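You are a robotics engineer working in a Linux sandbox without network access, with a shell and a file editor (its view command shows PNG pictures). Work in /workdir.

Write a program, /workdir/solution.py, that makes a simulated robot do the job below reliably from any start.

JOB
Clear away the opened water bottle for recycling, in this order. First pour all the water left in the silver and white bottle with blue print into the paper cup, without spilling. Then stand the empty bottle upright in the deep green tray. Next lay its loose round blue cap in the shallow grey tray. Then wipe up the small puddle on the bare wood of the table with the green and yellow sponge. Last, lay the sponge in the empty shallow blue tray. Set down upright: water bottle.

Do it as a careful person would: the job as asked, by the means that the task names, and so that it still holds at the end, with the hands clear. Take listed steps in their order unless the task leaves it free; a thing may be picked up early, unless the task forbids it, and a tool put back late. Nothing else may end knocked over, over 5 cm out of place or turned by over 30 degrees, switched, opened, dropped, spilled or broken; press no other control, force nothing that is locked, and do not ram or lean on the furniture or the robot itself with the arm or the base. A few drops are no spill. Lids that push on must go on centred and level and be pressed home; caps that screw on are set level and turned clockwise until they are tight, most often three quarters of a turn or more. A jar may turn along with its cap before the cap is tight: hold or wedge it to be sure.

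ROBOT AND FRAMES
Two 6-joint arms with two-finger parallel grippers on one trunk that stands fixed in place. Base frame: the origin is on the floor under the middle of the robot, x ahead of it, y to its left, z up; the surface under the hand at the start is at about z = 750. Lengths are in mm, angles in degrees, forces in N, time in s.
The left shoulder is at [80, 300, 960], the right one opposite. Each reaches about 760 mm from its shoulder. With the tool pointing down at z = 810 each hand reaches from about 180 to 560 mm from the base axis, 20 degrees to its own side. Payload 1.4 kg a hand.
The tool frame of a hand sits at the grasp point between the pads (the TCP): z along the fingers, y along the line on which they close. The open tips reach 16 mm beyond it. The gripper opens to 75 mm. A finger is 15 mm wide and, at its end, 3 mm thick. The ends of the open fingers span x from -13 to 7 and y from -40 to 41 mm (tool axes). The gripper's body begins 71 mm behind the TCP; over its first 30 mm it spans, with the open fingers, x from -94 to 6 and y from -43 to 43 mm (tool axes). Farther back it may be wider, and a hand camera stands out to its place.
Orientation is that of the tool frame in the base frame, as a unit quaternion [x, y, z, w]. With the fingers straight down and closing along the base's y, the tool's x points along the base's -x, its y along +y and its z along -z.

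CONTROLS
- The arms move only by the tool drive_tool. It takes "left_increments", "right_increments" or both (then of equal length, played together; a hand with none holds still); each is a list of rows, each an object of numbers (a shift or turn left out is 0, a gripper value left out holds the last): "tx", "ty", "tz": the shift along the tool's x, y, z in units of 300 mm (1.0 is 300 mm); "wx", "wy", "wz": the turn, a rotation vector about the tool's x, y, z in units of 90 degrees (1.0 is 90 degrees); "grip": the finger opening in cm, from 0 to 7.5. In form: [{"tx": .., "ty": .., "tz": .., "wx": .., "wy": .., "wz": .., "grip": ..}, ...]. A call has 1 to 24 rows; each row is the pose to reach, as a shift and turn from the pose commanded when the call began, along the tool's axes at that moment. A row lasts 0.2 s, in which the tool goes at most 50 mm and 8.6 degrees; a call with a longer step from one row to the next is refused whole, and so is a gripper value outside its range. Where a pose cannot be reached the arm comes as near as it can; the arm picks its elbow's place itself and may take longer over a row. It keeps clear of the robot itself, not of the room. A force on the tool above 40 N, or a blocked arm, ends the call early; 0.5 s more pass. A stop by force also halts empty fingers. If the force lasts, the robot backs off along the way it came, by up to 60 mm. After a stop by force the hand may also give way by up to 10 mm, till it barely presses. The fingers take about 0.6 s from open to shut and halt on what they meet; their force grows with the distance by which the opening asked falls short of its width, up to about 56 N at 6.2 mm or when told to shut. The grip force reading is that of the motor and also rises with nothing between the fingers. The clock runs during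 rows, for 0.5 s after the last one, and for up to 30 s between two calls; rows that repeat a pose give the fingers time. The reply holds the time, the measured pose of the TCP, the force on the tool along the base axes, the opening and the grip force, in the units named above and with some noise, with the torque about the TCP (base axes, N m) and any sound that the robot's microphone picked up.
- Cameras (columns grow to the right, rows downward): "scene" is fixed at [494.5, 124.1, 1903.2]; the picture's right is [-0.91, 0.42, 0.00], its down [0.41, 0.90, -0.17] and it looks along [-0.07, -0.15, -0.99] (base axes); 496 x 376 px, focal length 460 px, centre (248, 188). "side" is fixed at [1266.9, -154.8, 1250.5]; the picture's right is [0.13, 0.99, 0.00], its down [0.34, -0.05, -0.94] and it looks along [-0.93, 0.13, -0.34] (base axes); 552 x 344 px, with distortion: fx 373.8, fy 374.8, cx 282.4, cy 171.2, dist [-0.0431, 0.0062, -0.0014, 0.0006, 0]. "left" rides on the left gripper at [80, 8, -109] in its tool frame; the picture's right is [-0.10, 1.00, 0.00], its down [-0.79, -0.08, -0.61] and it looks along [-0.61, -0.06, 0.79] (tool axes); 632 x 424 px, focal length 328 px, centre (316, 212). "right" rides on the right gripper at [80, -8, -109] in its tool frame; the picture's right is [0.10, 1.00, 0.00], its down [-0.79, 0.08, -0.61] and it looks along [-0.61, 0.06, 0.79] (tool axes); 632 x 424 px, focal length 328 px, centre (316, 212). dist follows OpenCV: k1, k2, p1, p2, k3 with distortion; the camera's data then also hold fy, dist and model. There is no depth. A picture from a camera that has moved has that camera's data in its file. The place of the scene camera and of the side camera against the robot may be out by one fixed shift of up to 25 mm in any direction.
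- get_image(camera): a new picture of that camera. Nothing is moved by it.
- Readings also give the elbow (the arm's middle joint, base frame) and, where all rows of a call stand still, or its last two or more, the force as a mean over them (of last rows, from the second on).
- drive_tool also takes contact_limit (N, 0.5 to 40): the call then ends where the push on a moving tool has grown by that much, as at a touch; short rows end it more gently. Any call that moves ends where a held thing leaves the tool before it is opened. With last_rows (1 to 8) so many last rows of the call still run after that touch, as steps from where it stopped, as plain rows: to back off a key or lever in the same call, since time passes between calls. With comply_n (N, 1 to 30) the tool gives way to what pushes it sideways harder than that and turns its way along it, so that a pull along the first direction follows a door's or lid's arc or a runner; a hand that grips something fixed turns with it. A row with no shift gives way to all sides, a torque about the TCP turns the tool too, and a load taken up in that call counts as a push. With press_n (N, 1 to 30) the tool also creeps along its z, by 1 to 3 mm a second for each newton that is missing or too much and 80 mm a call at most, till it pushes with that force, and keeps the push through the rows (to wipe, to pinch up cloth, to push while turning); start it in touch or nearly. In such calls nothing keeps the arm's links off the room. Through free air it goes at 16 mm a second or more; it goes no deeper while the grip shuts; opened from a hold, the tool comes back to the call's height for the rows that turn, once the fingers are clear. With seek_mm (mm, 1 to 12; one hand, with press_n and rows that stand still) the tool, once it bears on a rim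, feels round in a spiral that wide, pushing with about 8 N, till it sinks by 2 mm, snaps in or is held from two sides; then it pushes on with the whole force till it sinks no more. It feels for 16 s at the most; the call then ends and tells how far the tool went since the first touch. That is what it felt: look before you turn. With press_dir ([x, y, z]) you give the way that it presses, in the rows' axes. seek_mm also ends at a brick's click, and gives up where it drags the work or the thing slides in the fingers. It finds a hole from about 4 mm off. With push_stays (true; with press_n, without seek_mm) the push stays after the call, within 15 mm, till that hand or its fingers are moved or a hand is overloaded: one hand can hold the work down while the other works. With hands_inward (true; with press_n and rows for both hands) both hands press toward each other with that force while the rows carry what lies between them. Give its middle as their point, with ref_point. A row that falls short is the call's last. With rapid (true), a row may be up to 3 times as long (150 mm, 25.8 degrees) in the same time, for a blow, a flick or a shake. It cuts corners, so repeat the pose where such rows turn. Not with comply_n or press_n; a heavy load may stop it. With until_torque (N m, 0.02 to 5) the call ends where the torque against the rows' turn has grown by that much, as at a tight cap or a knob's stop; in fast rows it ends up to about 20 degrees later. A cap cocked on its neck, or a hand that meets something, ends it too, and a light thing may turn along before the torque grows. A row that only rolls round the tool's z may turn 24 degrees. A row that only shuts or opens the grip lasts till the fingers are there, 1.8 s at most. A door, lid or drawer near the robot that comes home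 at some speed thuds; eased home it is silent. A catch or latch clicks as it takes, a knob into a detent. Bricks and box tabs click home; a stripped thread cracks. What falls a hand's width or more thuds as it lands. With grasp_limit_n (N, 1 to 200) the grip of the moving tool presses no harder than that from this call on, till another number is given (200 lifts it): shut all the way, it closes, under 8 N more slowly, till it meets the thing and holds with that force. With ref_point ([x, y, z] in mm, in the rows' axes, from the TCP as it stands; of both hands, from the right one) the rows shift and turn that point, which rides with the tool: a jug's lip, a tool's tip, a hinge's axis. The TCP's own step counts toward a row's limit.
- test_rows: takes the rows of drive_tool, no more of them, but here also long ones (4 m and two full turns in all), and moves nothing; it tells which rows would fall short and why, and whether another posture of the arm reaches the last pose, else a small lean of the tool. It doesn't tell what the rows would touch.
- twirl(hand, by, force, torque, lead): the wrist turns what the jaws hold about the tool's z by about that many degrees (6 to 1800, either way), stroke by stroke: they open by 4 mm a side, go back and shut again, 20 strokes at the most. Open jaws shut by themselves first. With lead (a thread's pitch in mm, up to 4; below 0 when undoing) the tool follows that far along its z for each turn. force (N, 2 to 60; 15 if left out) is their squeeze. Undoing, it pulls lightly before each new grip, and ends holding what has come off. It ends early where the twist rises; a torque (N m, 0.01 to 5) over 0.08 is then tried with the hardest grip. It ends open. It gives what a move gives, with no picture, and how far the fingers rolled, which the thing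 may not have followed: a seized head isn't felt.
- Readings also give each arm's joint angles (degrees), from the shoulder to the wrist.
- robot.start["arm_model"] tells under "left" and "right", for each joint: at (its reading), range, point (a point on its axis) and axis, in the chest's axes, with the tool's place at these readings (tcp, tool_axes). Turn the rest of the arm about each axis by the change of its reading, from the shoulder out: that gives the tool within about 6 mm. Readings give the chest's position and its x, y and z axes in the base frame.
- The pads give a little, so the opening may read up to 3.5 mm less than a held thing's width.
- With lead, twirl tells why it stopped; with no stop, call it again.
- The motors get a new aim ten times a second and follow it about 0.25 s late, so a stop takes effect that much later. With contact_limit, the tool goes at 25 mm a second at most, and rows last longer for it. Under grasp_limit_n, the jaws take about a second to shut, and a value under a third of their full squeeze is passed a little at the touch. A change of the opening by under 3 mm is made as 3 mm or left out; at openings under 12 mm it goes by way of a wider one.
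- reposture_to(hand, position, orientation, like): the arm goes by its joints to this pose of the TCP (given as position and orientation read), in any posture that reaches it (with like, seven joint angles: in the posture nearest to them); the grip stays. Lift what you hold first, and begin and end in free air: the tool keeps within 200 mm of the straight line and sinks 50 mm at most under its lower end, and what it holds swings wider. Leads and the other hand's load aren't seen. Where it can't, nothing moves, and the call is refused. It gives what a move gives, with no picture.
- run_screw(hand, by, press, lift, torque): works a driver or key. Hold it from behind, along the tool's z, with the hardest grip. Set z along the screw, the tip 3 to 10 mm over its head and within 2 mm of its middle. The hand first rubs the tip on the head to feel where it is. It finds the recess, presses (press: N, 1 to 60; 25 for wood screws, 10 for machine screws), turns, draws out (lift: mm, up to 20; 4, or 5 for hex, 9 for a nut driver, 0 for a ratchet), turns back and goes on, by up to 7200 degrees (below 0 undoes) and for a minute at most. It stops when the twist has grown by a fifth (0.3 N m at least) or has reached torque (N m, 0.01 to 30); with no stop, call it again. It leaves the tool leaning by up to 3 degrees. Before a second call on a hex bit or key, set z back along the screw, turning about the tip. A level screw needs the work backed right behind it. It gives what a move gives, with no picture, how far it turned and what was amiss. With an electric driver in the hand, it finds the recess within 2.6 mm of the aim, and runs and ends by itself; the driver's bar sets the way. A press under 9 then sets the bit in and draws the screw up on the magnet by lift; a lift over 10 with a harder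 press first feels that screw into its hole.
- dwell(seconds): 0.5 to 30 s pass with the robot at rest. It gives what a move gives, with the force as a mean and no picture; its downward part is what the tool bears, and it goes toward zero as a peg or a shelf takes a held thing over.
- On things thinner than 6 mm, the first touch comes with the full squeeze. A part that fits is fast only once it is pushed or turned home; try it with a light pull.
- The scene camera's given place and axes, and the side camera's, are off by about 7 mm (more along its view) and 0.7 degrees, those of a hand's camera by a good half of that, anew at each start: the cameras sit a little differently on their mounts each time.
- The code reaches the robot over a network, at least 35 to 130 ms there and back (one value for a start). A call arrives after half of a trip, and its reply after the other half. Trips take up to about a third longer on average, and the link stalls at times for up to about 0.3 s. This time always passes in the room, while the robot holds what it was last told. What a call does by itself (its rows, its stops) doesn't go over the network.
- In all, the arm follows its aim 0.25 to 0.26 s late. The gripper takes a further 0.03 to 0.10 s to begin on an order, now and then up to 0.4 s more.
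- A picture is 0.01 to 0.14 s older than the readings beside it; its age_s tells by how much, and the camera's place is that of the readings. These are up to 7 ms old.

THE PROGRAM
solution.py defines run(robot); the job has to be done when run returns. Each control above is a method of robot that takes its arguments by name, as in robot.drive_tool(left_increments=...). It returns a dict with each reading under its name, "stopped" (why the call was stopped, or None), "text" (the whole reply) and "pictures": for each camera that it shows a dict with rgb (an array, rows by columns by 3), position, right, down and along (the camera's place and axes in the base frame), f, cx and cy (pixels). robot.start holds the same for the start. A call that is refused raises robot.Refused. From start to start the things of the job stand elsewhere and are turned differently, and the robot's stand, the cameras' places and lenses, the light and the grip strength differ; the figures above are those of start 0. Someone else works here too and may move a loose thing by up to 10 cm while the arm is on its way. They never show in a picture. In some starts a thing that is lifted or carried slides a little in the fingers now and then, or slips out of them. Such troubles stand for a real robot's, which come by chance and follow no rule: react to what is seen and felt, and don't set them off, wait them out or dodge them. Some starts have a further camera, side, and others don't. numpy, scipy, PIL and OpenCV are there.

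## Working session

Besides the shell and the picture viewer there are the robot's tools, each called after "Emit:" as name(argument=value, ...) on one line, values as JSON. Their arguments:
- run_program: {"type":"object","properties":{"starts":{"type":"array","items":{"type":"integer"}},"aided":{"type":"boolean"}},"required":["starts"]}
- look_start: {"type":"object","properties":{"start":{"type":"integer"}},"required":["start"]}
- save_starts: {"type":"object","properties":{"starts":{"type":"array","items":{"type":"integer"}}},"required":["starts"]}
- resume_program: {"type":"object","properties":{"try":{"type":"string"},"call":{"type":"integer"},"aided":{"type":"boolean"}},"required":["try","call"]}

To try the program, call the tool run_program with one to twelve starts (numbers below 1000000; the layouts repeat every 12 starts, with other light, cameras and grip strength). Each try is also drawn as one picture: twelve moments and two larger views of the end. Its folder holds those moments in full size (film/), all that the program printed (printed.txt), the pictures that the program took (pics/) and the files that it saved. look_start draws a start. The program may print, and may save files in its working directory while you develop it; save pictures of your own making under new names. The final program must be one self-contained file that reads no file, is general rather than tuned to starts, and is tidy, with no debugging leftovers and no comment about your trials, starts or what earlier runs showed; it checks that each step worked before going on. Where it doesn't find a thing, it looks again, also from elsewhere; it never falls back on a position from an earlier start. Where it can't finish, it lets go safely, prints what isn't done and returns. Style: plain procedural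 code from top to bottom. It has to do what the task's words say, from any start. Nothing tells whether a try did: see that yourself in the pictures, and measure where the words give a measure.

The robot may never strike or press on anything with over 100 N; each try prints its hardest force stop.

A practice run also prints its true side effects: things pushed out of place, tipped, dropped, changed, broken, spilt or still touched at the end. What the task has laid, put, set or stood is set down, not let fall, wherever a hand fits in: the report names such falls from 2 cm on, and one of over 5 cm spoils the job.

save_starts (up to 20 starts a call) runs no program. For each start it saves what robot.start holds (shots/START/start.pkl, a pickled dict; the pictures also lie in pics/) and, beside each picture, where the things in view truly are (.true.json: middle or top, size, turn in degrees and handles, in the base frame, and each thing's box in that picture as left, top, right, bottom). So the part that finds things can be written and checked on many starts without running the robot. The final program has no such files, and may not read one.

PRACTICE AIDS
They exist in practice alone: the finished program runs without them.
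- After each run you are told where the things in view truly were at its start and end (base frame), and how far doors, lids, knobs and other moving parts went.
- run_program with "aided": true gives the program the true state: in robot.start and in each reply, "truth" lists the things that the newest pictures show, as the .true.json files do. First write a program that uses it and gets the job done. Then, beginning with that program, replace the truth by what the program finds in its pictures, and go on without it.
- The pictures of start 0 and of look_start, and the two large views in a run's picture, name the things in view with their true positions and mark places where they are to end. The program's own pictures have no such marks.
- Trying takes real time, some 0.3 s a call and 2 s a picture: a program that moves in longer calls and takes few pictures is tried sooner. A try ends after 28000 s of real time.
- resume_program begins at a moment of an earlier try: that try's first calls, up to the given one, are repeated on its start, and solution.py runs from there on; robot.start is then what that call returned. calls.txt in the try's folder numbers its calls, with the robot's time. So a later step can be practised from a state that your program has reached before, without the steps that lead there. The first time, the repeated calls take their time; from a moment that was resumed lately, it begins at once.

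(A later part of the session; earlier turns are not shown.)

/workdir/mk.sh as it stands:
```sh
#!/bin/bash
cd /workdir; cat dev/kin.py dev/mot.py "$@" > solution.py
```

```bash
cd /workdir && cat build.sh && wc -l dev/p*.py && grep -n "^def " dev/p3_steps.py
```

```text
#!/bin/bash
cd /workdir; cat dev/p1_geometry.py <(echo) dev/p2_vision.py <(echo) dev/p3_steps.py > solution.py; [ "$1" = final ] || cat dev/wrap.py >> solution.py; python3 -m py_compile solution.py; rm -rf __pycache__; wc -l solution.py
  419 dev/p1_geometry.py
  526 dev/p2_vision.py
  510 dev/p3_steps.py
   10 dev/pp.py
   22 dev/probe.py
 1487 total
4:def outward(hand, place, back, height, pitch, aside=0.0):
10:def survey(hand):
16:def search(seen, what):
33:def locate(name):
37:def view_from_above(hand, place, height=0.0, side=0):
47:def find(hand, name):
62:def stays(name, *cameras):
71:def aim(name, local):
75:def home_in(hand, name, local, within):
86:def is_home(name, margin=9.0):
92:def yaws_for(hand, name, place):
99:def pinch(name, yaw, pitch, beyond):
104:def close_on(hand, name, yaw):
122:def good_hold(hand):
130:def check_load(hand):
135:def fetch(hand, name):
160:def seated(hand, yaw, ahead=0.0, height=0.0, dip=0.0):
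166:def facing_for(hand, tray):
175:def bear_down(hand, goal, depth):
192:def release(hand):
207:def put_aside(hand):
228:def seen_home(camera, name):
232:def check_in(hand, name):
239:def lay_in(name):
258:def tipped(cup, heading, twist, tilt):
269:def check_water():
280:def pour():
316:def stand_bottle():
332:def lay_cap():
337:def strokes_over(wet):
363:def wipe_over(wet):
383:def see_water():
401:def wipe():
417:def lay_sponge():
424:def note_puddle(camera):
431:def prepare():
451:def clear_hands():
457:def confirm():
469:def withdraw():
479:def attempt(step, tries=5, after_trouble=False):
492:def run(robot):
```

```bash
cd /workdir && cat dev/p3_steps.py | sed -n 1,420p
```

```text
# ---------------------------------------------------------------- finding

def outward(hand, place, back, height, pitch, aside=0.0):
    """A pose short of a place on the table, facing it from the hand's shoulder."""
    yaw = bearing(hand, place)
    return carry(frame_at((*place[:2], yaw)), np.array([-back, aside, height])), facing(yaw, pitch)


def survey(hand):
    """Poses from which a hand's camera sees its part of the table."""
    return [chain((shoulder(hand), spin(UP * yaw * SIDE[hand])), (np.array([reach, 0, 70]), facing(0, pitch)))
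            for yaw, reach, pitch in ((0, 230, 85), (-42, 330, 78), (25, 280, 82))]


def search(seen, what):
    """Look from above, then with the hands out of the way, then with each free hand."""
    if seen('scene'):
        return
    for hand in SIDE:
        park(hand)
    if seen('scene'):
        return
    for hand in SIDE:
        for lookout in survey(hand) if S['held'][hand] != 'bottle' else []:
            travel(hand, lookout)
            if seen(hand):
                return
        park(hand)
    raise RuntimeError(f'the {what} is nowhere to be seen')


def locate(name):
    search(lambda camera: name in look(camera, name, everywhere=True), name)


def view_from_above(hand, place, height=0.0, side=0):
    """Bring the hand's camera over a place; a sponge is kept out of its way, if it can be to the given side."""
    options = []
    for aside in (150, -150) if S['held'][hand] == 'sponge' else (0, 50, -50):
        for back, rise, pitch, cost in ((65, 0, 73, 0), (120, 10, 62, 8), (30, 50, 85, 12)):
            goal = outward(hand, place, back + height / 4.5, 140 + 0.64 * height + rise, pitch, aside)
            options.append((goal, cost + abs(aside) / 5 - aside * side / 10, [goal]))
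    travel(hand, choose(hand, options, (), 'look'))


def find(hand, name):
    """Go and see a thing with the hand's camera, looking for it anew if it has gone."""
    look('scene')
    for _ in range(4):
        if name not in S['places']:
            locate(name)
        place = S['places'][name]
        view_from_above(hand, place, CUTS[name][-1][0])
        if name not in look(hand, name):
            locate(name)
        elif apart(place, S['places'][name]) < 25:
            return
    raise RuntimeError(f'the {hand} camera does not show the {name}')


def stays(name, *cameras):
    """Whether one of the cameras shows a thing; raises if it has been moved."""
    place = S['places'][name]
    seen = any(name in look(camera, name) for camera in cameras)
    if apart(place, S['places'][name]) > 20:
        raise RuntimeError(f'the {name} has been moved')
    return seen


def aim(name, local):
    return chain(frame_of(name, S['places'][name]), local)


def home_in(hand, name, local, within):
    """Move, look and correct, till the tool has a pose that is given in a thing's own frame."""
    for _ in range(4):
        creep(hand, aim(name, local), within)
        if not stays(name, hand, hand):
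            S['faint'].add((hand, name))
            raise RuntimeError(f'the {name} is no longer in sight')
        if near(pose(hand), aim(name, local), within):
            return


def is_home(name, margin=9.0):
    return beyond_rim(HOME[name], carry(frame_at(S['places'][name]), shell(CUTS[name][:1]))).max() < margin


# ---------------------------------------------------------------- picking and placing

def yaws_for(hand, name, place):
    """Ways to face a thing, as turns in the frame of its place, each with its cost."""
    ahead = bearing(hand, place) - place[2]
    turns = (0, 180) if name == 'sponge' else ahead + np.arange(-70, 71, 10)
    return [(yaw, abs((yaw - ahead + 180) % 360 - 180) / 10) for yaw in turns]


def pinch(name, yaw, pitch, beyond):
    """The tool's pose, in a thing's own frame, for taking it."""
    return backed((UP * GRASP[name][0], facing(yaw, pitch)), beyond)


def close_on(hand, name, yaw):
    """Shut the fingers on a thing, check what they hold and note how it sits in them."""
    width = 2 * CUTS[name][1][2]
    if name == 'sponge':
        grip(hand, SPONGE_SQUEEZE)
    else:
        grip(hand, 0, 200 if name == 'bottle' else 20)
        if not width - 7 < opening(hand) < width + 3:
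            grip(hand, OPEN)
            raise RuntimeError(f'the fingers did not close on the {name}')
    (origin, own), (position, axes) = aim(name, (np.zeros(3), spin(UP * yaw))), pose(hand)
    centred = position - axes[:, 1] * (axes[:, 1] @ (position - origin - UP * GRASP[name][0]))
    S['held'][hand], S['hold'][hand] = name, ((centred - origin) @ own, own.T @ axes)
    S['taken'][hand] = origin, own
    if name in SLIP:
        note_load(hand)


def good_hold(hand):
    """Whether the load is seen to sit in the fingers much as it was taken."""
    name = S['held'][hand]
    if name in SLIP and not follow_load(hand) and not follow_load(hand):
        return False
    return name != 'bottle' or S['hold'][hand][0][2] < GRASP[name][0] + 18 and opening(hand) > 55


def check_load(hand):
    if not good_hold(hand):
        raise RuntimeError(f"the {S['held'][hand]} has shifted too far in the fingers")


def fetch(hand, name):
    """Pick a thing up, unless the hand has a good hold of it already."""
    if S['held'][hand] == name and good_hold(hand):
        return
    put_aside(hand)
    find(hand, name)
    place = S['places'][name]
    ways = [(yaw, pinch(name, yaw, *way), cost + 10 * k)
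            for k, way in enumerate(GRASP[name][1]) for yaw, cost in yaws_for(hand, name, place)]
    ignore = (name,) if name == 'bottle' else (name, 'table', tray_under(name, place))
    yaw, local = choose(hand, [((yaw, local), cost, [aim(name, backed(local, back)) for back in (0, 40, 85)])
                               for yaw, local, cost in ways], ignore, 'take the ' + name, OPEN)
    travel(hand, aim(name, backed(local, 100 if name == 'bottle' else 70)))
    stays(name, hand, hand)
    for back in (70, 42) if name == 'bottle' else (38,):
        home_in(hand, name, backed(local, back), 3)
    if name == 'bottle':
        creep(hand, aim(name, local), 3)
        stays(name, hand)
    creep(hand, aim(name, local))
    close_on(hand, name, yaw)
    slide(hand, raised(pose(hand), 60), 8)
    check_load(hand)


def seated(hand, yaw, ahead=0.0, height=0.0, dip=0.0):
    """The tool's pose, in a tray's own frame, that has the load standing in its middle, or near that."""
    load = chain((UP * TRAY_FLOOR, spin(UP * yaw)), (np.array([ahead, 0, height]), spin([0, dip, 0])))
    return chain(load, S['hold'][hand])


def facing_for(hand, tray):
    """The turn in a tray with which the load is best set down."""
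    name = S['held'][hand]
    seats = [(yaw, cost, aim(tray, seated(hand, yaw))) for yaw, cost in yaws_for(hand, name, S['places'][tray])]
    options = [(yaw, cost + cramped, [goal, raised(goal, way), backed(goal, way + 10)])
               for yaw, cost, goal in seats for way, cramped in ((60, 0), (15, 40))]
    return choose(hand, options, () if name == 'bottle' else (tray, 'table'), 'get at the ' + tray, OPEN)


def bear_down(hand, goal, depth):
    """Lower the load towards a pose in short steps till it bears on what is under it, then ease off.

    The joints' friction can hold the arm for some steps, so a halt well above the pose has to last longer.
    """
    heights = [np.inf] * 7
    while True:
        height = pose(hand)[0][2] - goal[0][2]
        patience = 3 if height < 10 else 7
        if height < -depth or heights[-patience] - height < 4:
            break
        heights.append(height)
        slide(hand, raised(goal, height - 5))
    for _ in range(patience - 2):
        slide(hand, raised(goal, height + 5))


def release(hand):
    """Open the fingers and draw them clear; if they jam between a tray's walls, open them higher up."""
    name, here = S['held'][hand], pose(hand)
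    width = 58 if name == 'cap' else OPEN
    let_go(hand, width)
    for rise in (5, 10, 15):
        if opening(hand) < width - 2:
            grip(hand, opening(hand) - 6)
            creep(hand, raised(here, rise))
            grip(hand, width)
    creep(hand, backed(here, 30) if name == 'bottle' else raised(here, 24), 6)
    slide(hand, backed(here, 90 if name == 'bottle' else 70), 8)
    grip(hand, OPEN)


def put_aside(hand):
    """Set the load, if there is one, down by feel where it was taken, or on free table near there."""
    if not S['held'][hand]:
        return
    offset, turn = S['hold'][hand]
    lowest = min(pose(hand)[0][2] - TABLE, CUTS[S['held'][hand]][-1][0] + 10)
    S['hold'][hand] = np.r_[offset[:2], max(lowest, offset[2])], turn
    taken = S['taken'][hand]
    sites = [np.array([x, taken[0][1] + y]) for x in range(390, 560, 40) for y in range(-160, 161, 40)]
    dry = [site for site in sites if S['puddle'] is None or apart(site, S['puddle'].mean(axis=0)) > 90]
    frames = [(taken, 0)] + [(frame_at((*site, bearing(hand, site))), 40 + apart(site, taken[0]) / 20)
                             for site in dry]
    seats = [(chain(frame, S['hold'][hand]), cost) for frame, cost in frames]
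    goal = choose(hand, [(goal, cost, [raised(goal, 5), backed(goal, 70)]) for goal, cost in seats],
                  ('table',), 'put the load down')
    if apart(pose(hand)[0], goal[0]) > 25:
        travel(hand, raised(goal, 20))
    bear_down(hand, raised(goal, offset[2] - S['hold'][hand][0][2]), 40)
    release(hand)


def seen_home(camera, name):
    return name in look(camera, name, HOME[name]) and is_home(name)


def check_in(hand, name):
    if not seen_home(hand, name) and not seen_home('scene', name):
        find(hand, name)
        if not is_home(name):
            raise RuntimeError(f'the {name} is not in the {HOME[name]}')


def lay_in(name):
    """Lay a low thing in its tray with the right hand."""
    tray = HOME[name]
    fetch('right', name)
    find('right', tray)
    yaw = facing_for('right', tray)
    travel('right', aim(tray, backed(seated('right', yaw), 65)))
    check_load('right')
    stays(tray, 'right')
    home_in('right', tray, backed(seated('right', yaw), 45), 3 if name == 'sponge' else 6)
    check_load('right')
    for k, way in enumerate(TOE_FIRST if name == 'sponge' else ((0, 15, 0), (0, 2.5, 0))):
        creep('right', aim(tray, seated('right', yaw, *way)), 1.5 if name == 'sponge' and k == 0 else 5, 6)
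    release('right')
    check_in('right', name)


# ---------------------------------------------------------------- the steps

def tipped(cup, heading, twist, tilt):
    """The left tool's pose with the bottle tilted towards a heading and its lip at the cup."""
    short = np.interp(tilt, (0, 45, 70, 100, 135), (90, 35, 18, 18, 8))
    over = np.interp(tilt, (0, 45, 70, 90, 110), (195, 94, 56, 40, 31))
    origin, level = frame_at((*cup[:2], heading), 0, CUTS['cup'][-1][0])
    axes = level @ spin([0, tilt, 0])
    foot = origin + level @ [-short, 0, over] - axes @ [16, 0, CUTS['bottle'][-1][0]]
    goal = chain((foot, axes @ spin(UP * twist)), S['hold']['left'])
    return raised(goal, np.clip(17 - free_room('left', [goal])[0], 0, 25))


def check_water():
    """See from above that the cup's floor has taken on the blue cast of water."""
    for hand in ('right', 'left'):
        park(hand)
        tint = cup_tint()
        if tint is not None:
            if S['dry'] is not None and tint < S['dry'] + 0.04:
                raise RuntimeError('no water is seen in the cup')
            return


def pour():
    """Empty the bottle into the cup, with the right hand's camera watching the cup."""
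    locate('cup')
    fetch('left', 'bottle')
    look('scene')
    cup = S['places']['cup']
    ways = [((bearing('left', cup) - turn, twist), (abs(turn - 75) + abs(twist - 40)) / 10)
            for turn in range(50, 101, 5) for twist in range(20, 66, 5)]
    paths = [(way, cost, [tipped(cup, *way, tilt) for tilt in (0, 45, 90, 115, 138)]) for way, cost in ways]
    heading, twist = choose('left', paths, ('cup',), 'pour')
    posts = [(carry(frame_at((*cup[:2], yaw)), np.array([-250, 0, 235])), facing(yaw, 62))
             for yaw in (65, 80, 50, 95)]
    travel('right', choose('right', [(post, k, [post]) for k, post in enumerate(posts)], (), 'watch the cup'))
    stays('cup', 'right', 'scene')
    upright = tipped(cup, heading, twist, 0)
    slide('left', raised(pose('left'), upright[0][2] - pose('left')[0][2]))
    travel('left', upright)
    passed = []
    try:
        for tilt in (0, 22, 45, 55, 65, 75, 85, 95, 105, 115, 127, 138):
            passed.append(tilt)
            check_load('left')
            swing = 1.1 if 45 < tilt < 120 else 2.5
            drive('left', line(pose('left'), tipped(cup, heading, twist, tilt), 10, swing))
            if tilt < 60 and not stays('cup', 'right', 'scene'):
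                raise RuntimeError('the cup is not in sight')
        S['readings'] = S['robot'].dwell(seconds=4)
        check_load('left')
        if (pose('left')[1] @ S['hold']['left'][1].T)[2, 2] > np.cos(np.radians(128)):
            raise RuntimeError('the bottle was not tipped far enough to run empty')
    finally:
        for tilt in passed[-3::-2] + [0] if S['held']['left'] else []:
            slide('left', raised(tipped(cup, heading, twist, tilt), 16))
    check_water()


def stand_bottle():
    """Stand the bottle in the green tray."""
    fetch('left', 'bottle')
    park('right')
    for _ in range(2):
        locate('green tray')
        yaw = facing_for('left', 'green tray')
        travel('left', aim('green tray', seated('left', yaw, height=60)))
        if stays('green tray', 'scene'):
            break
    check_load('left')
    bear_down('left', aim('green tray', seated('left', yaw)), 8)
    release('left')
    check_in('left', 'bottle')


def lay_cap():
    park('left')
    lay_in('cap')


def strokes_over(wet):
    """The clear strokes that draw the sponge back over wet points: (from, to, how well each is wiped, cost).

    The soft arm strays from the lane in a sideways stroke, which therefore needs more room.
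    """
    centre, strokes = wet.mean(axis=0), []
    for turn in range(-60, 61, 15):
        frame = frame_at((*centre, bearing('right', centre) + turn))
        x, y = ((wet - centre) @ frame[1][:2, :2]).T
        steps = np.arange(x.max() - 36, min(x.min(), x.max() - 90) - 31, -8)
        for lane in np.arange(y.min() - 14, y.max() + 15, 6):
            path = [chain((carry(frame, np.array([step, lane, 0])), frame[1]), S['hold']['right'])
                    for step in steps]
            gaps = np.minimum(free_room('right', path, ('table',)) - 3 - abs(turn) / 6,
                              free_room('right', path, ('table', *HOME.values())) - 14)
            free = (gaps > 6) & [joint_room('right', [goal]) > 5 for goal in path]
            parts = np.split(np.arange(len(steps)), np.flatnonzero(np.diff(free)) + 1)
            part = max(parts, key=lambda indices: free[indices].sum())
            if free[part].sum() > 5:
                first, last = part[0], part[-1]
                margin = np.min([33 - abs(y - lane), steps[first] + 47 - x, x - steps[last] + 25], axis=0)
                cost = abs(turn) / 400 + max(20 - gaps[part].min(), 0) / 60
                strokes.append((path[first], path[last], np.clip(margin / 14, 0, 1), cost))
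    return strokes


def wipe_over(wet):
    """Draw the sponge over wet points and round them; pushed, it would dig in and bend the wrist."""
    away = wet - wet.mean(axis=0)
    splashes = wet + SPLASH * away / np.linalg.norm(away, axis=1, keepdims=True).clip(1)
    strokes, left = strokes_over(np.vstack([wet, splashes])), np.repeat([1.0, 0.4], len(wet))
    reach = np.max([np.zeros(len(left))] + [stroke[2] for stroke in strokes], axis=0)
    for _ in range(6):
        if (left * reach).max() < 0.2:
            break
        first, last, wiped, _ = max(strokes, key=lambda stroke: (left @ stroke[2]) * (1 - stroke[3]))
        travel('right', raised(last, 35))
        slide('right', raised(first, 35))
        creep('right', raised(first, 4), 4)
        slide('right', raised(first, -WIPE_DEPTH), 3)
        position, axes = pose('right')
        slide('right', (position + last[0] - first[0], axes), 6)
        slide('right', raised(pose('right'), 55), 8)
        left *= 1 - 0.75 * wiped


def see_water():
    """Points on the rim of what is left of the puddle, from as many views as it takes to see all its place."""
    centre, wet, seen = S['puddle'].mean(axis=0), [], False
    for side in (-1, 1):
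        view_from_above('right', centre, 30, side)
        for camera in ('right', 'scene'):
            view = make_view(snap(camera))
            study(view)
            points, cells, bare = wet_points(view, centre)
            wet, seen = wet + [points], seen | bare
        share = seen[np.linalg.norm(cells[:, :, None] - S['puddle'], axis=3).min(axis=2) < 4].mean()
        if share > 0.97:
            break
    if share < 0.7:
        raise RuntimeError('the place of the puddle is hidden')
    return np.vstack(wet)


def wipe():
    """Wipe till the puddle is gone."""
    if S['puddle'] is None:
        search(note_puddle, 'puddle')
    fetch('right', 'sponge')
    look('scene')
    wet = np.vstack([S['puddle'], see_water()])
    for specks in (0, 0, 30):
        wipe_over(wet)
        check_load('right')
        wet = see_water()
        if len(wet) <= specks:
            return
    raise RuntimeError('some water is left')


def lay_sponge():
    """Lay the sponge in the blue tray, and once more if it has come to lie on the rim."""
    lay_in('sponge')
    if not is_home('sponge', 4):
```

```bash
cd /workdir && sed -n 420,520p dev/p3_steps.py; cat dev/probe.py; cat dev/resume.py; cat dev/mk.sh
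```

```text
    if not is_home('sponge', 4):
        lay_in('sponge')


def note_puddle(camera):
    view = make_view(snap(camera))
    study(view)
    S['puddle'] = spot_puddle(view)
    return S['puddle'] is not None


def prepare():
    """Learn how the cameras sit on the hands, and where everything lies."""
    S['readings'] = S['robot'].dwell(seconds=0.5)
    shots = {hand: [snap(hand)] for hand in SIDE}
    for hand in SIDE:
        slide(hand, raised(pose(hand), 110), 24)
        travel(hand, survey(hand)[0])
        shots[hand].append(snap(hand))
        park(hand)
        find_mount(hand, [snap(hand)] + shots[hand])
    look('scene', *CUTS)
    for hand in SIDE:
        study(make_view(shots[hand][1]))
    for name in CUTS:
        if name not in S['places']:
            locate(name)
    note_puddle('scene')
    S['dry'] = cup_tint()


def clear_hands():
    for hand in SIDE:
        put_aside(hand)
        park(hand)


def confirm():
    """With the hands clear, see that the three things are still in their trays."""
    clear_hands()
    for name, hand, step in (('bottle', 'left', stand_bottle), ('cap', 'right', lay_cap),
                             ('sponge', 'right', lay_sponge)):
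        if not seen_home('scene', name):
            find(hand, name)
            if not is_home(name):
                step()
            park(hand)


def withdraw():
    """Set a badly held bottle down at once; lift low hands clear of the things round them."""
    for hand in SIDE:
        check_hold(hand)
        if S['held'][hand] == 'bottle' and not good_hold(hand):
            put_aside(hand)
        elif pose(hand)[0][2] < TABLE + 140:
            slide(hand, raised(pose(hand), 50) if S['held'][hand] else backed(pose(hand), 55))


def attempt(step, tries=5, after_trouble=False):
    for _ in range(tries):
        try:
            if after_trouble:
                withdraw()
            step()
            return True
        except Exception as trouble:
            print(f'{step.__name__}: {trouble}')
            after_trouble = True
    return False


def run(robot):
    S.update(robot=robot, readings=robot.start, chest=np.array(robot.start['chest position']))
    # Where the things lie, the puddle's rim and the empty cup's tint.
    S.update(places={}, puddle=None, dry=None)
    # For each camera: the wood's colour, and things that it has lost close up, so that a faint outline will do.
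    S.update(wood={}, faint=set())
    # For each hand: what it holds, the tool's pose on that, edges noted on it, and where it was taken.
    S.update(held=dict.fromkeys(SIDE), hold={}, marks={}, taken={})
    # How the hand cameras are mounted, how far each hand is off its readings, and how unsure that is.
    S.update(mount={}, shift=dict.fromkeys(SIDE, np.zeros(3)), tilt=dict.fromkeys(SIDE, np.zeros(3)),
             doubt={'scene': (0.1, 0.01), 'left': (18, 2.5), 'right': (18, 2.5)})
    steps = [prepare, pour, stand_bottle, lay_cap, wipe, lay_sponge, confirm]
    while steps and attempt(steps[0]):
        steps.pop(0)
    if steps:
        attempt(clear_hands, after_trouble=True)
        print('Not done:', ', '.join(step.__name__ for step in steps))
    else:
        print('All done.')
import numpy as np
from scipy.spatial.transform import Rotation
def run(robot):
    N = [robot.start]; OUT = []
    p0 = np.array(N[0]['right_position']); R0 = Rotation.from_quat(N[0]['right_orientation']).as_matrix()
    U = np.array([0, 0, 1.]); f = np.cross(R0[:, 1], U); f /= np.linalg.norm(f); y = np.cross(U, f)
    loc = lambda v: np.round([v @ f, v @ y, v[2]]).astype(int).tolist()
    T0 = []
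    def show(tag=''):
        r = robot.get_image(camera='right'); T = {t['name']: np.array(t['centre']) for t in r.get('truth', []) if 'centre' in t}
        if not T0: T0.append(T['blue card tray'] * [1, 1, 0])
        print(tag, 'hand', loc(np.array(N[0]['right_position']) - p0), *[(k[:4], loc(T[k] - T0[0])) for k in ('sponge', 'blue card tray') if k in T])
    def go(a, b, c, n=1, times=1):
        p = p0 + a * f + b * y + c * U
        for _ in range(times):
            R = Rotation.from_quat(N[0]['right_orientation']).as_matrix(); d = (p - np.array(N[0]['right_position'])) @ R / 300
            w = Rotation.from_matrix(R.T @ R0).as_rotvec() / (np.pi / 2)
            N[0] = robot.drive_tool(right_increments=[dict(zip(('tx','ty','tz','wx','wy','wz'), (np.r_[d, w]*k/n).tolist())) for k in range(1, n+1)])
    def grip(w):
        N[0] = robot.drive_tool(right_increments=[{'grip': w / 10}]*2, grasp_limit_n=200)
    show('held')
    exec(PLAN, {**globals(), **locals()})
from rl import *
import base64,os
L=load(sys.argv[1]); l=L[int(sys.argv[2])]; os.system('/workdir/build.sh')
open('/workdir/solution.py','a').write(f"\n_RESUME=({base64.b64encode(pickle.dumps(l['S']))!r},{sys.argv[3]!r})\n"); print('call',l['n'],l['who'])
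mk () 
{ 
    ( cat dev/probe.py;
    echo "PLAN = '''$1'''" ) > solution.py
}
```

```bash
cd /workdir && cat dev/p1_geometry.py
```

```text
"""Pour a bottle out into a cup, put bottle, cap and sponge in their trays and wipe up a puddle.

Lengths are in mm and angles in degrees. A pose is (position, rotation matrix), a place on the
table is (x, y, yaw). A check that fails raises RuntimeError, and the step is then tried anew.
"""
import cv2
import numpy as np
from scipy.spatial.transform import Rotation

TABLE = 750.0
TRAY_FLOOR = 2.0
WALL = 2.0
OPEN = 75.0
UP = np.array([0.0, 0.0, 1.0])
WORK_AREA = ((250, 700), (-580, 580))
CELL = 2.0
RED, BLUE, ANY = 0, 2, 3

SIDE = {'left': 1, 'right': -1}
LINKS = np.array([264.0, 252.2, 74.0])
KINK = 13.77
WRIST = np.array([-44.0, 0.0, -166.3])
JOINT_LOW = np.array([-148, -88, KINK + 12, -88, 2, -118])
JOINT_HIGH = np.array([173, 118, 175, 88, 178, 118])
# Outline of an open finger as the hand camera sees it, from the outer edge round the tip.
FINGER_OUTLINE = np.array([[7.5, 51.3, -31], [7.5, 43.8, -13], [7.5, 40.2, 9], [5, 38.5, 15.5],
                           [3, 37.5, 16.4], [-5, 37.5, 16.6], [-17.5, 37.5, 4], [-32, 37.5, -17]])

# Each thing as a stack of level cuts: height, half length, half width, corner radius.
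CUTS = {
    'bottle': [(z, r, r, r) for z, r in ((0, 28), (5, 31.5), (50, 31.5), (95, 31.5), (143.5, 31.5),
                                         (163.5, 17.2), (180, 16.8))],
    'cup': [(z, r, r, r) for z, r in ((0, 30), (18, 32.1), (52, 36.2), (86, 40.2), (112, 44.6))],
    'cap': [(z, r, r, r) for z, r in ((0, 19.7), (14, 19.7), (16, 18))],
    'sponge': [(0, 46.8, 32, 7), (3, 47.4, 32.6, 8), (28.5, 47.4, 32.6, 8), (31.4, 46, 31.3, 7)],
    'green tray': [(0, 75, 75, 5), (28, 75, 75, 5)],
    'grey tray': [(0, 52, 52, 5), (12, 52, 52, 5)],
    'blue tray': [(0, 52, 38, 5), (10, 52, 38, 5)],
}
# Lightness, blueness and greenness of each top against the wood's: (mean, spread).
COLOUR = {
    'bottle': ((0.2, 0.1, 0), (0.22, 0.6, 0.2)),
    'label': ((0.65, 0.2, 0), (0.4, 0.9, 0.3)),
    'cup': ((0.75, 0, 0), (0.5, 0.18, 0.08)),
    'cap': ((0.6, 1.35, -0.25), (0.65, 0.95, 0.45)),
    'sponge': ((0.33, 0.2, 0.52), (0.25, 0.25, 0.27)),
    'green tray': ((0.25, 0.22, 0.47), (0.25, 0.27, 0.27)),
    'grey tray': ((0.64, 0.18, -0.04), (0.25, 0.12, 0.08)),
    'blue tray': ((0.5, 0.8, -0.18), (0.38, 0.35, 0.2)),
}

# How each thing is taken: height of the pinch, and ways as (pitch of the fingers, reach beyond the TCP).
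GRASP = {'bottle': (102, ((18, -7), (26, -6), (34, 0))),
         'cap': (10.5, ((56, 9), (70, 9), (85, 9))),
         'sponge': (19, ((56, 9), (70, 9), (85, 9)))}
# How far a load may well shift along and turn about the tool's axes.
SLIP = {'bottle': (25, 4, 15, 8, 12, 8), 'sponge': (5, 2, 5, 5, 15, 5)}
# The sponge goes into its close-fitting tray toe first: (how far ahead, height, dip of the toe).
TOE_FIRST = ((-6, 20, 6), (-6, 8.5, 6), (2, 8.5, 6), (1, 1, 0))
HOME = {'bottle': 'green tray', 'cap': 'grey tray', 'sponge': 'blue tray'}
SPONGE_SQUEEZE = 44.0
SPONGE_SEAM = 26.0
WIPE_DEPTH = 10.0
# How far round the water there may be splashes too faint to see.
SPLASH = 10.0
# Ways to travel: (rise above the higher end, pull towards the shoulder for each mm of rise).
DETOURS = ((None, 0), (0, 0), (40, 0), (40, 0.5), (90, 0), (90, 0.5), (150, 0), (150, 0.5), (220, 0.4))

# What the robot knows at the moment; filled by run().
S = {}


# ---------------------------------------------------------------- geometry

def spin(vector):
    return cv2.Rodrigues(np.radians(np.asarray(vector, float)))[0]


def turn_between(a, b):
    """The rotation vector, in the axes of a, that leads from a to b."""
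    return np.degrees(Rotation.from_matrix(a.T @ b).as_rotvec())


def facing(yaw, pitch):
    """Tool axes with the fingers pointing along yaw and pitch below level, camera underneath."""
    return spin(UP * yaw) @ spin([0, 90 + pitch, 0])


def chain(outer, inner):
    return outer[0] + outer[1] @ inner[0], outer[1] @ inner[1]


def carry(frame, points):
    return frame[0] + points @ frame[1].T


def frame_at(place, yaw=0.0, height=0.0):
    return np.array([place[0], place[1], TABLE + height]), spin(UP * (place[2] + yaw))


def backed(goal, distance):
    return goal[0] - distance * goal[1][:, 2], goal[1]


def raised(goal, height):
    return goal[0] + height * UP, goal[1]


def apart(a, b):
    return np.hypot(a[0] - b[0], a[1] - b[1])


def near(a, b, within):
    return np.linalg.norm(a[0] - b[0]) < within and np.linalg.norm(turn_between(a[1], b[1])) < within


def symmetry(name):
    """The turn after which a thing looks the same; 0 for a round one."""
    _, length, width, corner = CUTS[name][0]
    return 0 if length == corner else 90 if length == width else 180


def rim_distance(x, y, length, width, corner):
    u, v = abs(x) - length + corner, abs(y) - width + corner
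    return np.hypot(np.maximum(u, 0), np.maximum(v, 0)) + np.minimum(np.maximum(u, v), 0) - corner


def gap_to(name, points):
    """How far points, given in a thing's own frame, lie outside it."""
    cuts, height = np.array(CUTS[name]), points[..., 2]
    size = [np.interp(height, cuts[:, 0], cuts[:, k]) for k in (1, 2, 3)]
    beside, above = rim_distance(points[..., 0], points[..., 1], *size), np.maximum(height - cuts[-1, 0], -height)
    return np.hypot(np.maximum(beside, 0), np.maximum(above, 0)) + np.minimum(np.maximum(beside, above), 0)


def beyond_rim(tray, points):
    origin, axes = frame_at(S['places'][tray])
    local = (points - origin) @ axes
    return rim_distance(local[..., 0], local[..., 1], *CUTS[tray][0][1:]) + WALL


def tray_under(name, place):
    trays = [tray for tray in S['places'] if 'tray' in tray and 'tray' not in name]
    return next((tray for tray in trays if beyond_rim(tray, frame_at(place)[0]) < 0), None)


def frame_of(name, place):
    return frame_at(place, 0, TRAY_FLOOR if tray_under(name, place) else 0)


def shell(cuts):
    angles = np.radians(np.arange(5, 360, 10))
    c, s = np.cos(angles), np.sin(angles)
    return np.vstack([np.c_[(a - r) * np.sign(c) + r * c, (b - r) * np.sign(s) + r * s, z + 0 * c]
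                      for z, a, b, r in cuts])


def grid(xs, ys, height):
    x, y = np.meshgrid(xs, ys, indexing='ij')
    return np.dstack([x, y, np.full(x.shape, TABLE + height)])


# ---------------------------------------------------------------- the arms

def shoulder(hand):
    return S['chest'] + [60, 300 * SIDE[hand], 0]


def bearing(hand, point):
    x, y = point[:2] - shoulder(hand)[:2]
    return np.degrees(np.arctan2(y, x))


def lean(hand, point):
    """The turn from the tool axes that the motors read to those that its camera has shown."""
    return spin(spin(UP * bearing(hand, point)) @ S['tilt'][hand])


def as_true(hand, position, axes):
    wrist = position + axes @ WRIST
    axes = lean(hand, wrist) @ axes
    return wrist + S['shift'][hand] - axes @ WRIST, axes


def as_read(hand, position, axes):
    wrist = position + axes @ WRIST - S['shift'][hand]
    axes = lean(hand, wrist).T @ axes
    return wrist - axes @ WRIST, axes


def reading(hand):
    now = S['readings']
    return (np.array(now[hand + '_position']),
            Rotation.from_quat(now[hand + '_orientation']).as_matrix())


def pose(hand):
    return as_true(hand, *reading(hand))


def opening(hand):
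    return S['readings'][hand + '_grip_width']


def joints(hand, goal):
    """Joint angles for a tool pose; beyond reach, the elbow reads less than straight."""
    position, axes = as_read(hand, *goal)
    side, wrist, along = SIDE[hand], position + axes @ WRIST - shoulder(hand), axes[:, 2]
    azimuth = np.arctan2(wrist[1], wrist[0])
    out = np.array([np.cos(azimuth), np.sin(azimuth), 0])
    across = np.array([-out[1], out[0], 0])
    slope = (np.arctan2(along @ out, along[2]) + 1.2) % (2 * np.pi) - 1.2
    level = out * np.cos(slope) - UP * np.sin(slope)
    r, h = wrist @ out - 20 - LINKS[2] * np.sin(slope), wrist[2] - LINKS[2] * np.cos(slope)
    cosine = (r * r + h * h - LINKS[0] ** 2 - LINKS[1] ** 2) / (2 * LINKS[0] * LINKS[1])
    bend = np.arccos(np.clip(cosine, -1, 1)) - max(cosine - 1, 0)
    upper = np.arctan2(r, h) - np.arctan2(LINKS[1] * np.sin(bend), LINKS[0] + LINKS[1] * np.cos(bend))
    angles = [-side * azimuth, upper, bend, slope - upper - bend,
              side * np.arcsin(np.clip(along @ across, -1, 1)),
              side * np.arctan2(level @ axes[:, 1], level @ axes[:, 0])]
    return np.degrees(angles) + [0, 0, KINK, -KINK, 90, 0]


def posture(hand, angles):
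    """The tool pose for these joint angles, and the joints' places from shoulder to wrist."""
    side = SIDE[hand]
    slopes = np.radians(np.cumsum(angles[1:4]) - [0, KINK, 0])
    plane = spin(UP * -side * angles[0])
    links = np.c_[LINKS * np.sin(slopes), np.zeros(3), LINKS * np.cos(slopes)]
    bones = shoulder(hand) + np.cumsum(np.vstack([[20, 0, 0], links]), axis=0) @ plane.T
    axes = (plane @ spin([0, np.degrees(slopes[2]), 0]) @ spin([side * (90 - angles[4]), 0, 0])
            @ spin(UP * -side * angles[5]))
    return as_true(hand, bones[-1] - axes @ WRIST, axes), bones + S['shift'][hand]


def joint_room(hand, path):
    angles = np.array([joints(hand, goal) for goal in path])
    return min((angles - JOINT_LOW).min(), (JOINT_HIGH - angles).min())


def rod(radius, *corners):
    points = np.vstack([np.linspace(a, b, 5) for a, b in zip(corners, corners[1:])])
    return np.c_[points, np.full(len(points), radius)]


def hand_parts(hand, width=None):
    """The gripper as clusters of balls (x, y, z, r) in tool axes: with its load, or empty at a width."""
    h = (opening(hand) if width is None else width) / 2
    w = max(h + 17, 35)
    parts = [rod(1.5, (6, s * (h + 27), -64), (6, s * (h + 7), -14), (4, s * (h + 1), 15),
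                 (-5, s * (h + 1), 16), (-33, s * (h + 1), -18), (-92, s * (h + 1), -64))
             for s in (1, -1)]
    parts.append(rod(11, (-4, w, -73), (-84, w, -73), (-84, -w, -73), (-4, -w, -73), (-4, w, -73)))
    parts.append(rod(36, (-44, 0, -115), WRIST))
    parts.append(rod(17, (82, 8 * SIDE[hand], -113), (20, 0, -135)))
    if S['held'][hand] and width is None:
        position, axes = S['hold'][hand]
        points = (shell(CUTS[S['held'][hand]]) - position) @ axes
        parts.append(np.c_[points, np.ones(len(points))])
    return parts


def arm_parts(hand, goal):
    bones = posture(hand, joints(hand, goal))[1]
    return [rod(45, a, b) for a, b in zip(bones, bones[1:])]


def lying():
    return {name: place for name, place in S['places'].items() if name not in S['held'].values()}


def free_room(hand, path, ignore=(), width=None):
    """For each pose, the gap between the arm with its load and the nearest thing."""
    parts = np.vstack(hand_parts(hand, width))
    balls = np.array([np.vstack([np.c_[carry(goal, parts[:, :3]), parts[:, 3]], *arm_parts(hand, goal)])
                      for goal in path])
    height = balls[..., 2] - TABLE
    gaps = np.full(height.shape, 999.0) if 'table' in ignore else height
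    for name, place in lying().items():
        if name not in ignore:
            origin, axes = frame_at(place)
            gaps = np.minimum(gaps, gap_to(name, (balls[..., :3] - origin) @ axes))
    return (gaps - balls[..., 3]).min(axis=1)


def choose(hand, options, ignore, what, width=None):
    """Of options (choice, cost, poses), the choice that leaves most room to things and joints."""
    best, best_score = None, -np.inf
    for choice, cost, path in options:
        slack = joint_room(hand, path)
        if slack > 0:
            gap = free_room(hand, path, ignore, width).min()
            score = min(gap, 20) + 0.3 * min(gap, 45) + min(slack, 12) - cost
            if gap > 2 and score > best_score:
                best, best_score = choice, score
    if best is None:
        raise RuntimeError('no room or reach to ' + what)
    return best


# ---------------------------------------------------------------- moving

def line(start, goal, step=30.0, swing=6.0):
    shift, turn = goal[0] - start[0], turn_between(start[1], goal[1])
    count = int(max(np.linalg.norm(shift) / step, np.linalg.norm(turn) / swing)) + 1
    return [(start[0] + shift * k, start[1] @ spin(turn * k)) for k in np.linspace(0, 1, count + 1)[1:]]


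def arc(hand, start, goal, step, swing):
    """Poses from start to goal with all joints turning evenly, eased at both ends."""
    first, last = joints(hand, start), joints(hand, goal)
    shares = np.linspace(0, 1, 25)
    fine = [posture(hand, first + (last - first) * k)[0] for k in shares]
    rows = np.cumsum([0] + [max(np.linalg.norm(b[0] - a[0]) / step,
                                np.linalg.norm(turn_between(a[1], b[1])) / swing) + 1e-6
                            for a, b in zip(fine, fine[1:])])
    t = np.linspace(0, 1, int(1.3 * rows[-1]) + 2)[1:]
    eased = 0.45 * t + 0.55 * t * t * (3 - 2 * t)
    return [posture(hand, first + (last - first) * k)[0] for k in np.interp(eased * rows[-1], rows, shares)]


def send(hand, rows, **options):
    S['readings'] = reply = S['robot'].drive_tool(**{hand + '_increments': rows}, **options)
    return reply['stopped']


def drive(hand, path, restarts=4):
    """Play poses, counted from where the tool is, which takes up the joints' lag.

    The robot may take a soft sponge for lost; the move goes on if the fingers still squeeze it.
    """
    poses = [reading(hand)] + [as_read(hand, *goal) for goal in path]
    for first in range(0, len(path), 24):
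        origin, axes = poses[first]
        rows = [dict(zip(('tx', 'ty', 'tz', 'wx', 'wy', 'wz'),
                         np.r_[(p - origin) @ axes / 300, turn_between(axes, r) / 90].tolist()))
                for p, r in poses[first + 1:first + 25]]
        stopped = send(hand, rows)
        check_hold(hand)
        if stopped and 'left the tool' in stopped and S['held'][hand] == 'sponge' and restarts:
            here = pose(hand)
            rest = path[np.argmin([np.linalg.norm(p - here[0]) for p, _ in path]) + 2:] or path[-1:]
            drive(hand, line(here, rest[0], 8, 3) + rest[1:], restarts - 1)
            return
        if stopped:
            raise RuntimeError(f'the {hand} arm was stopped: {stopped}')


def slide(hand, goal, step=12.0):
    drive(hand, line(pose(hand), goal, step, step / 3))


def creep(hand, goal, within=2.0, step=8.0):
    """Go straight in short moves, each of which takes up what friction kept from the last."""
    for way in line(pose(hand), goal, step, step / 3):
        slide(hand, way)
    for _ in range(3):
        if near(pose(hand), goal, within):
            return
        slide(hand, goal)


def travel(hand, goal):
    """Go to a pose by the lowest way that keeps clear of everything."""
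    start = pose(hand)
    step, swing = {None: (42, 7.5), 'bottle': (20, 4)}.get(S['held'][hand], (30, 6))
    ends = free_room(hand, [start, goal])
    best, best_spare = None, -12.0
    for rise, pull in DETOURS:
        stops = [start, goal]
        if rise is not None:
            top = max(start[0][2], goal[0][2]) + rise
            stops[1:1] = [(p + (top - p[2]) * (UP - pull * spin(UP * bearing(hand, p))[:, 0]), r)
                          for p, r in (start, goal) if top - p[2] > 5]
        if stops[1:-1] and joint_room(hand, stops[1:-1]) < -2:
            continue
        path = [way for a, b in zip(stops, stops[1:]) for way in arc(hand, a, b, step, swing)]
        points = np.array([p for p, _ in path])
        wanted = np.min([gap + 0.25 * np.linalg.norm(points - end[0], axis=1)
                         for gap, end in zip(ends, (start, goal))], axis=0)
        spare = (free_room(hand, path) - np.minimum(wanted, 35)).min()
        if spare > best_spare:
            best, best_spare = path, spare
        if spare > -3:
            break
    if best is None:
        raise RuntimeError(f'no clear way for the {hand} hand')
    drive(hand, best)


def grip(hand, width, force=200):
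    send(hand, [{'grip': width / 10}] * 2, grasp_limit_n=force)


def let_go(hand, width=OPEN):
    name, S['held'][hand] = S['held'][hand], None
    if name:
        (position, axes), (offset, turn) = pose(hand), S['hold'][hand]
        own = axes @ turn.T
        yaw = np.degrees(np.arctan2(own[1, 0], own[0, 0])) if symmetry(name) else 0.0
        S['places'][name] = np.r_[(position - own @ offset)[:2], yaw]
    grip(hand, width)


def check_hold(hand):
    name = S['held'][hand]
    if name and (opening(hand) < 0.4 * CUTS[name][1][2] or S['readings'][hand + '_finger_force'] < 1.5):
        let_go(hand)
        raise RuntimeError(f'the {name} slipped out of the fingers')


def park(hand):
    """Swing a hand out to its side, keeping a bottle upright."""
    out = shoulder(hand), spin(UP * 60 * SIDE[hand])
    goal = chain(out, (np.array([220, 0, 60]), facing(0, 75)))
    if S['held'][hand] == 'bottle':
        goal = chain(out, chain((np.array([430, 0, 0]), np.eye(3)), S['hold'][hand]))
    if not near(pose(hand), goal, 30):
        travel(hand, goal)
```

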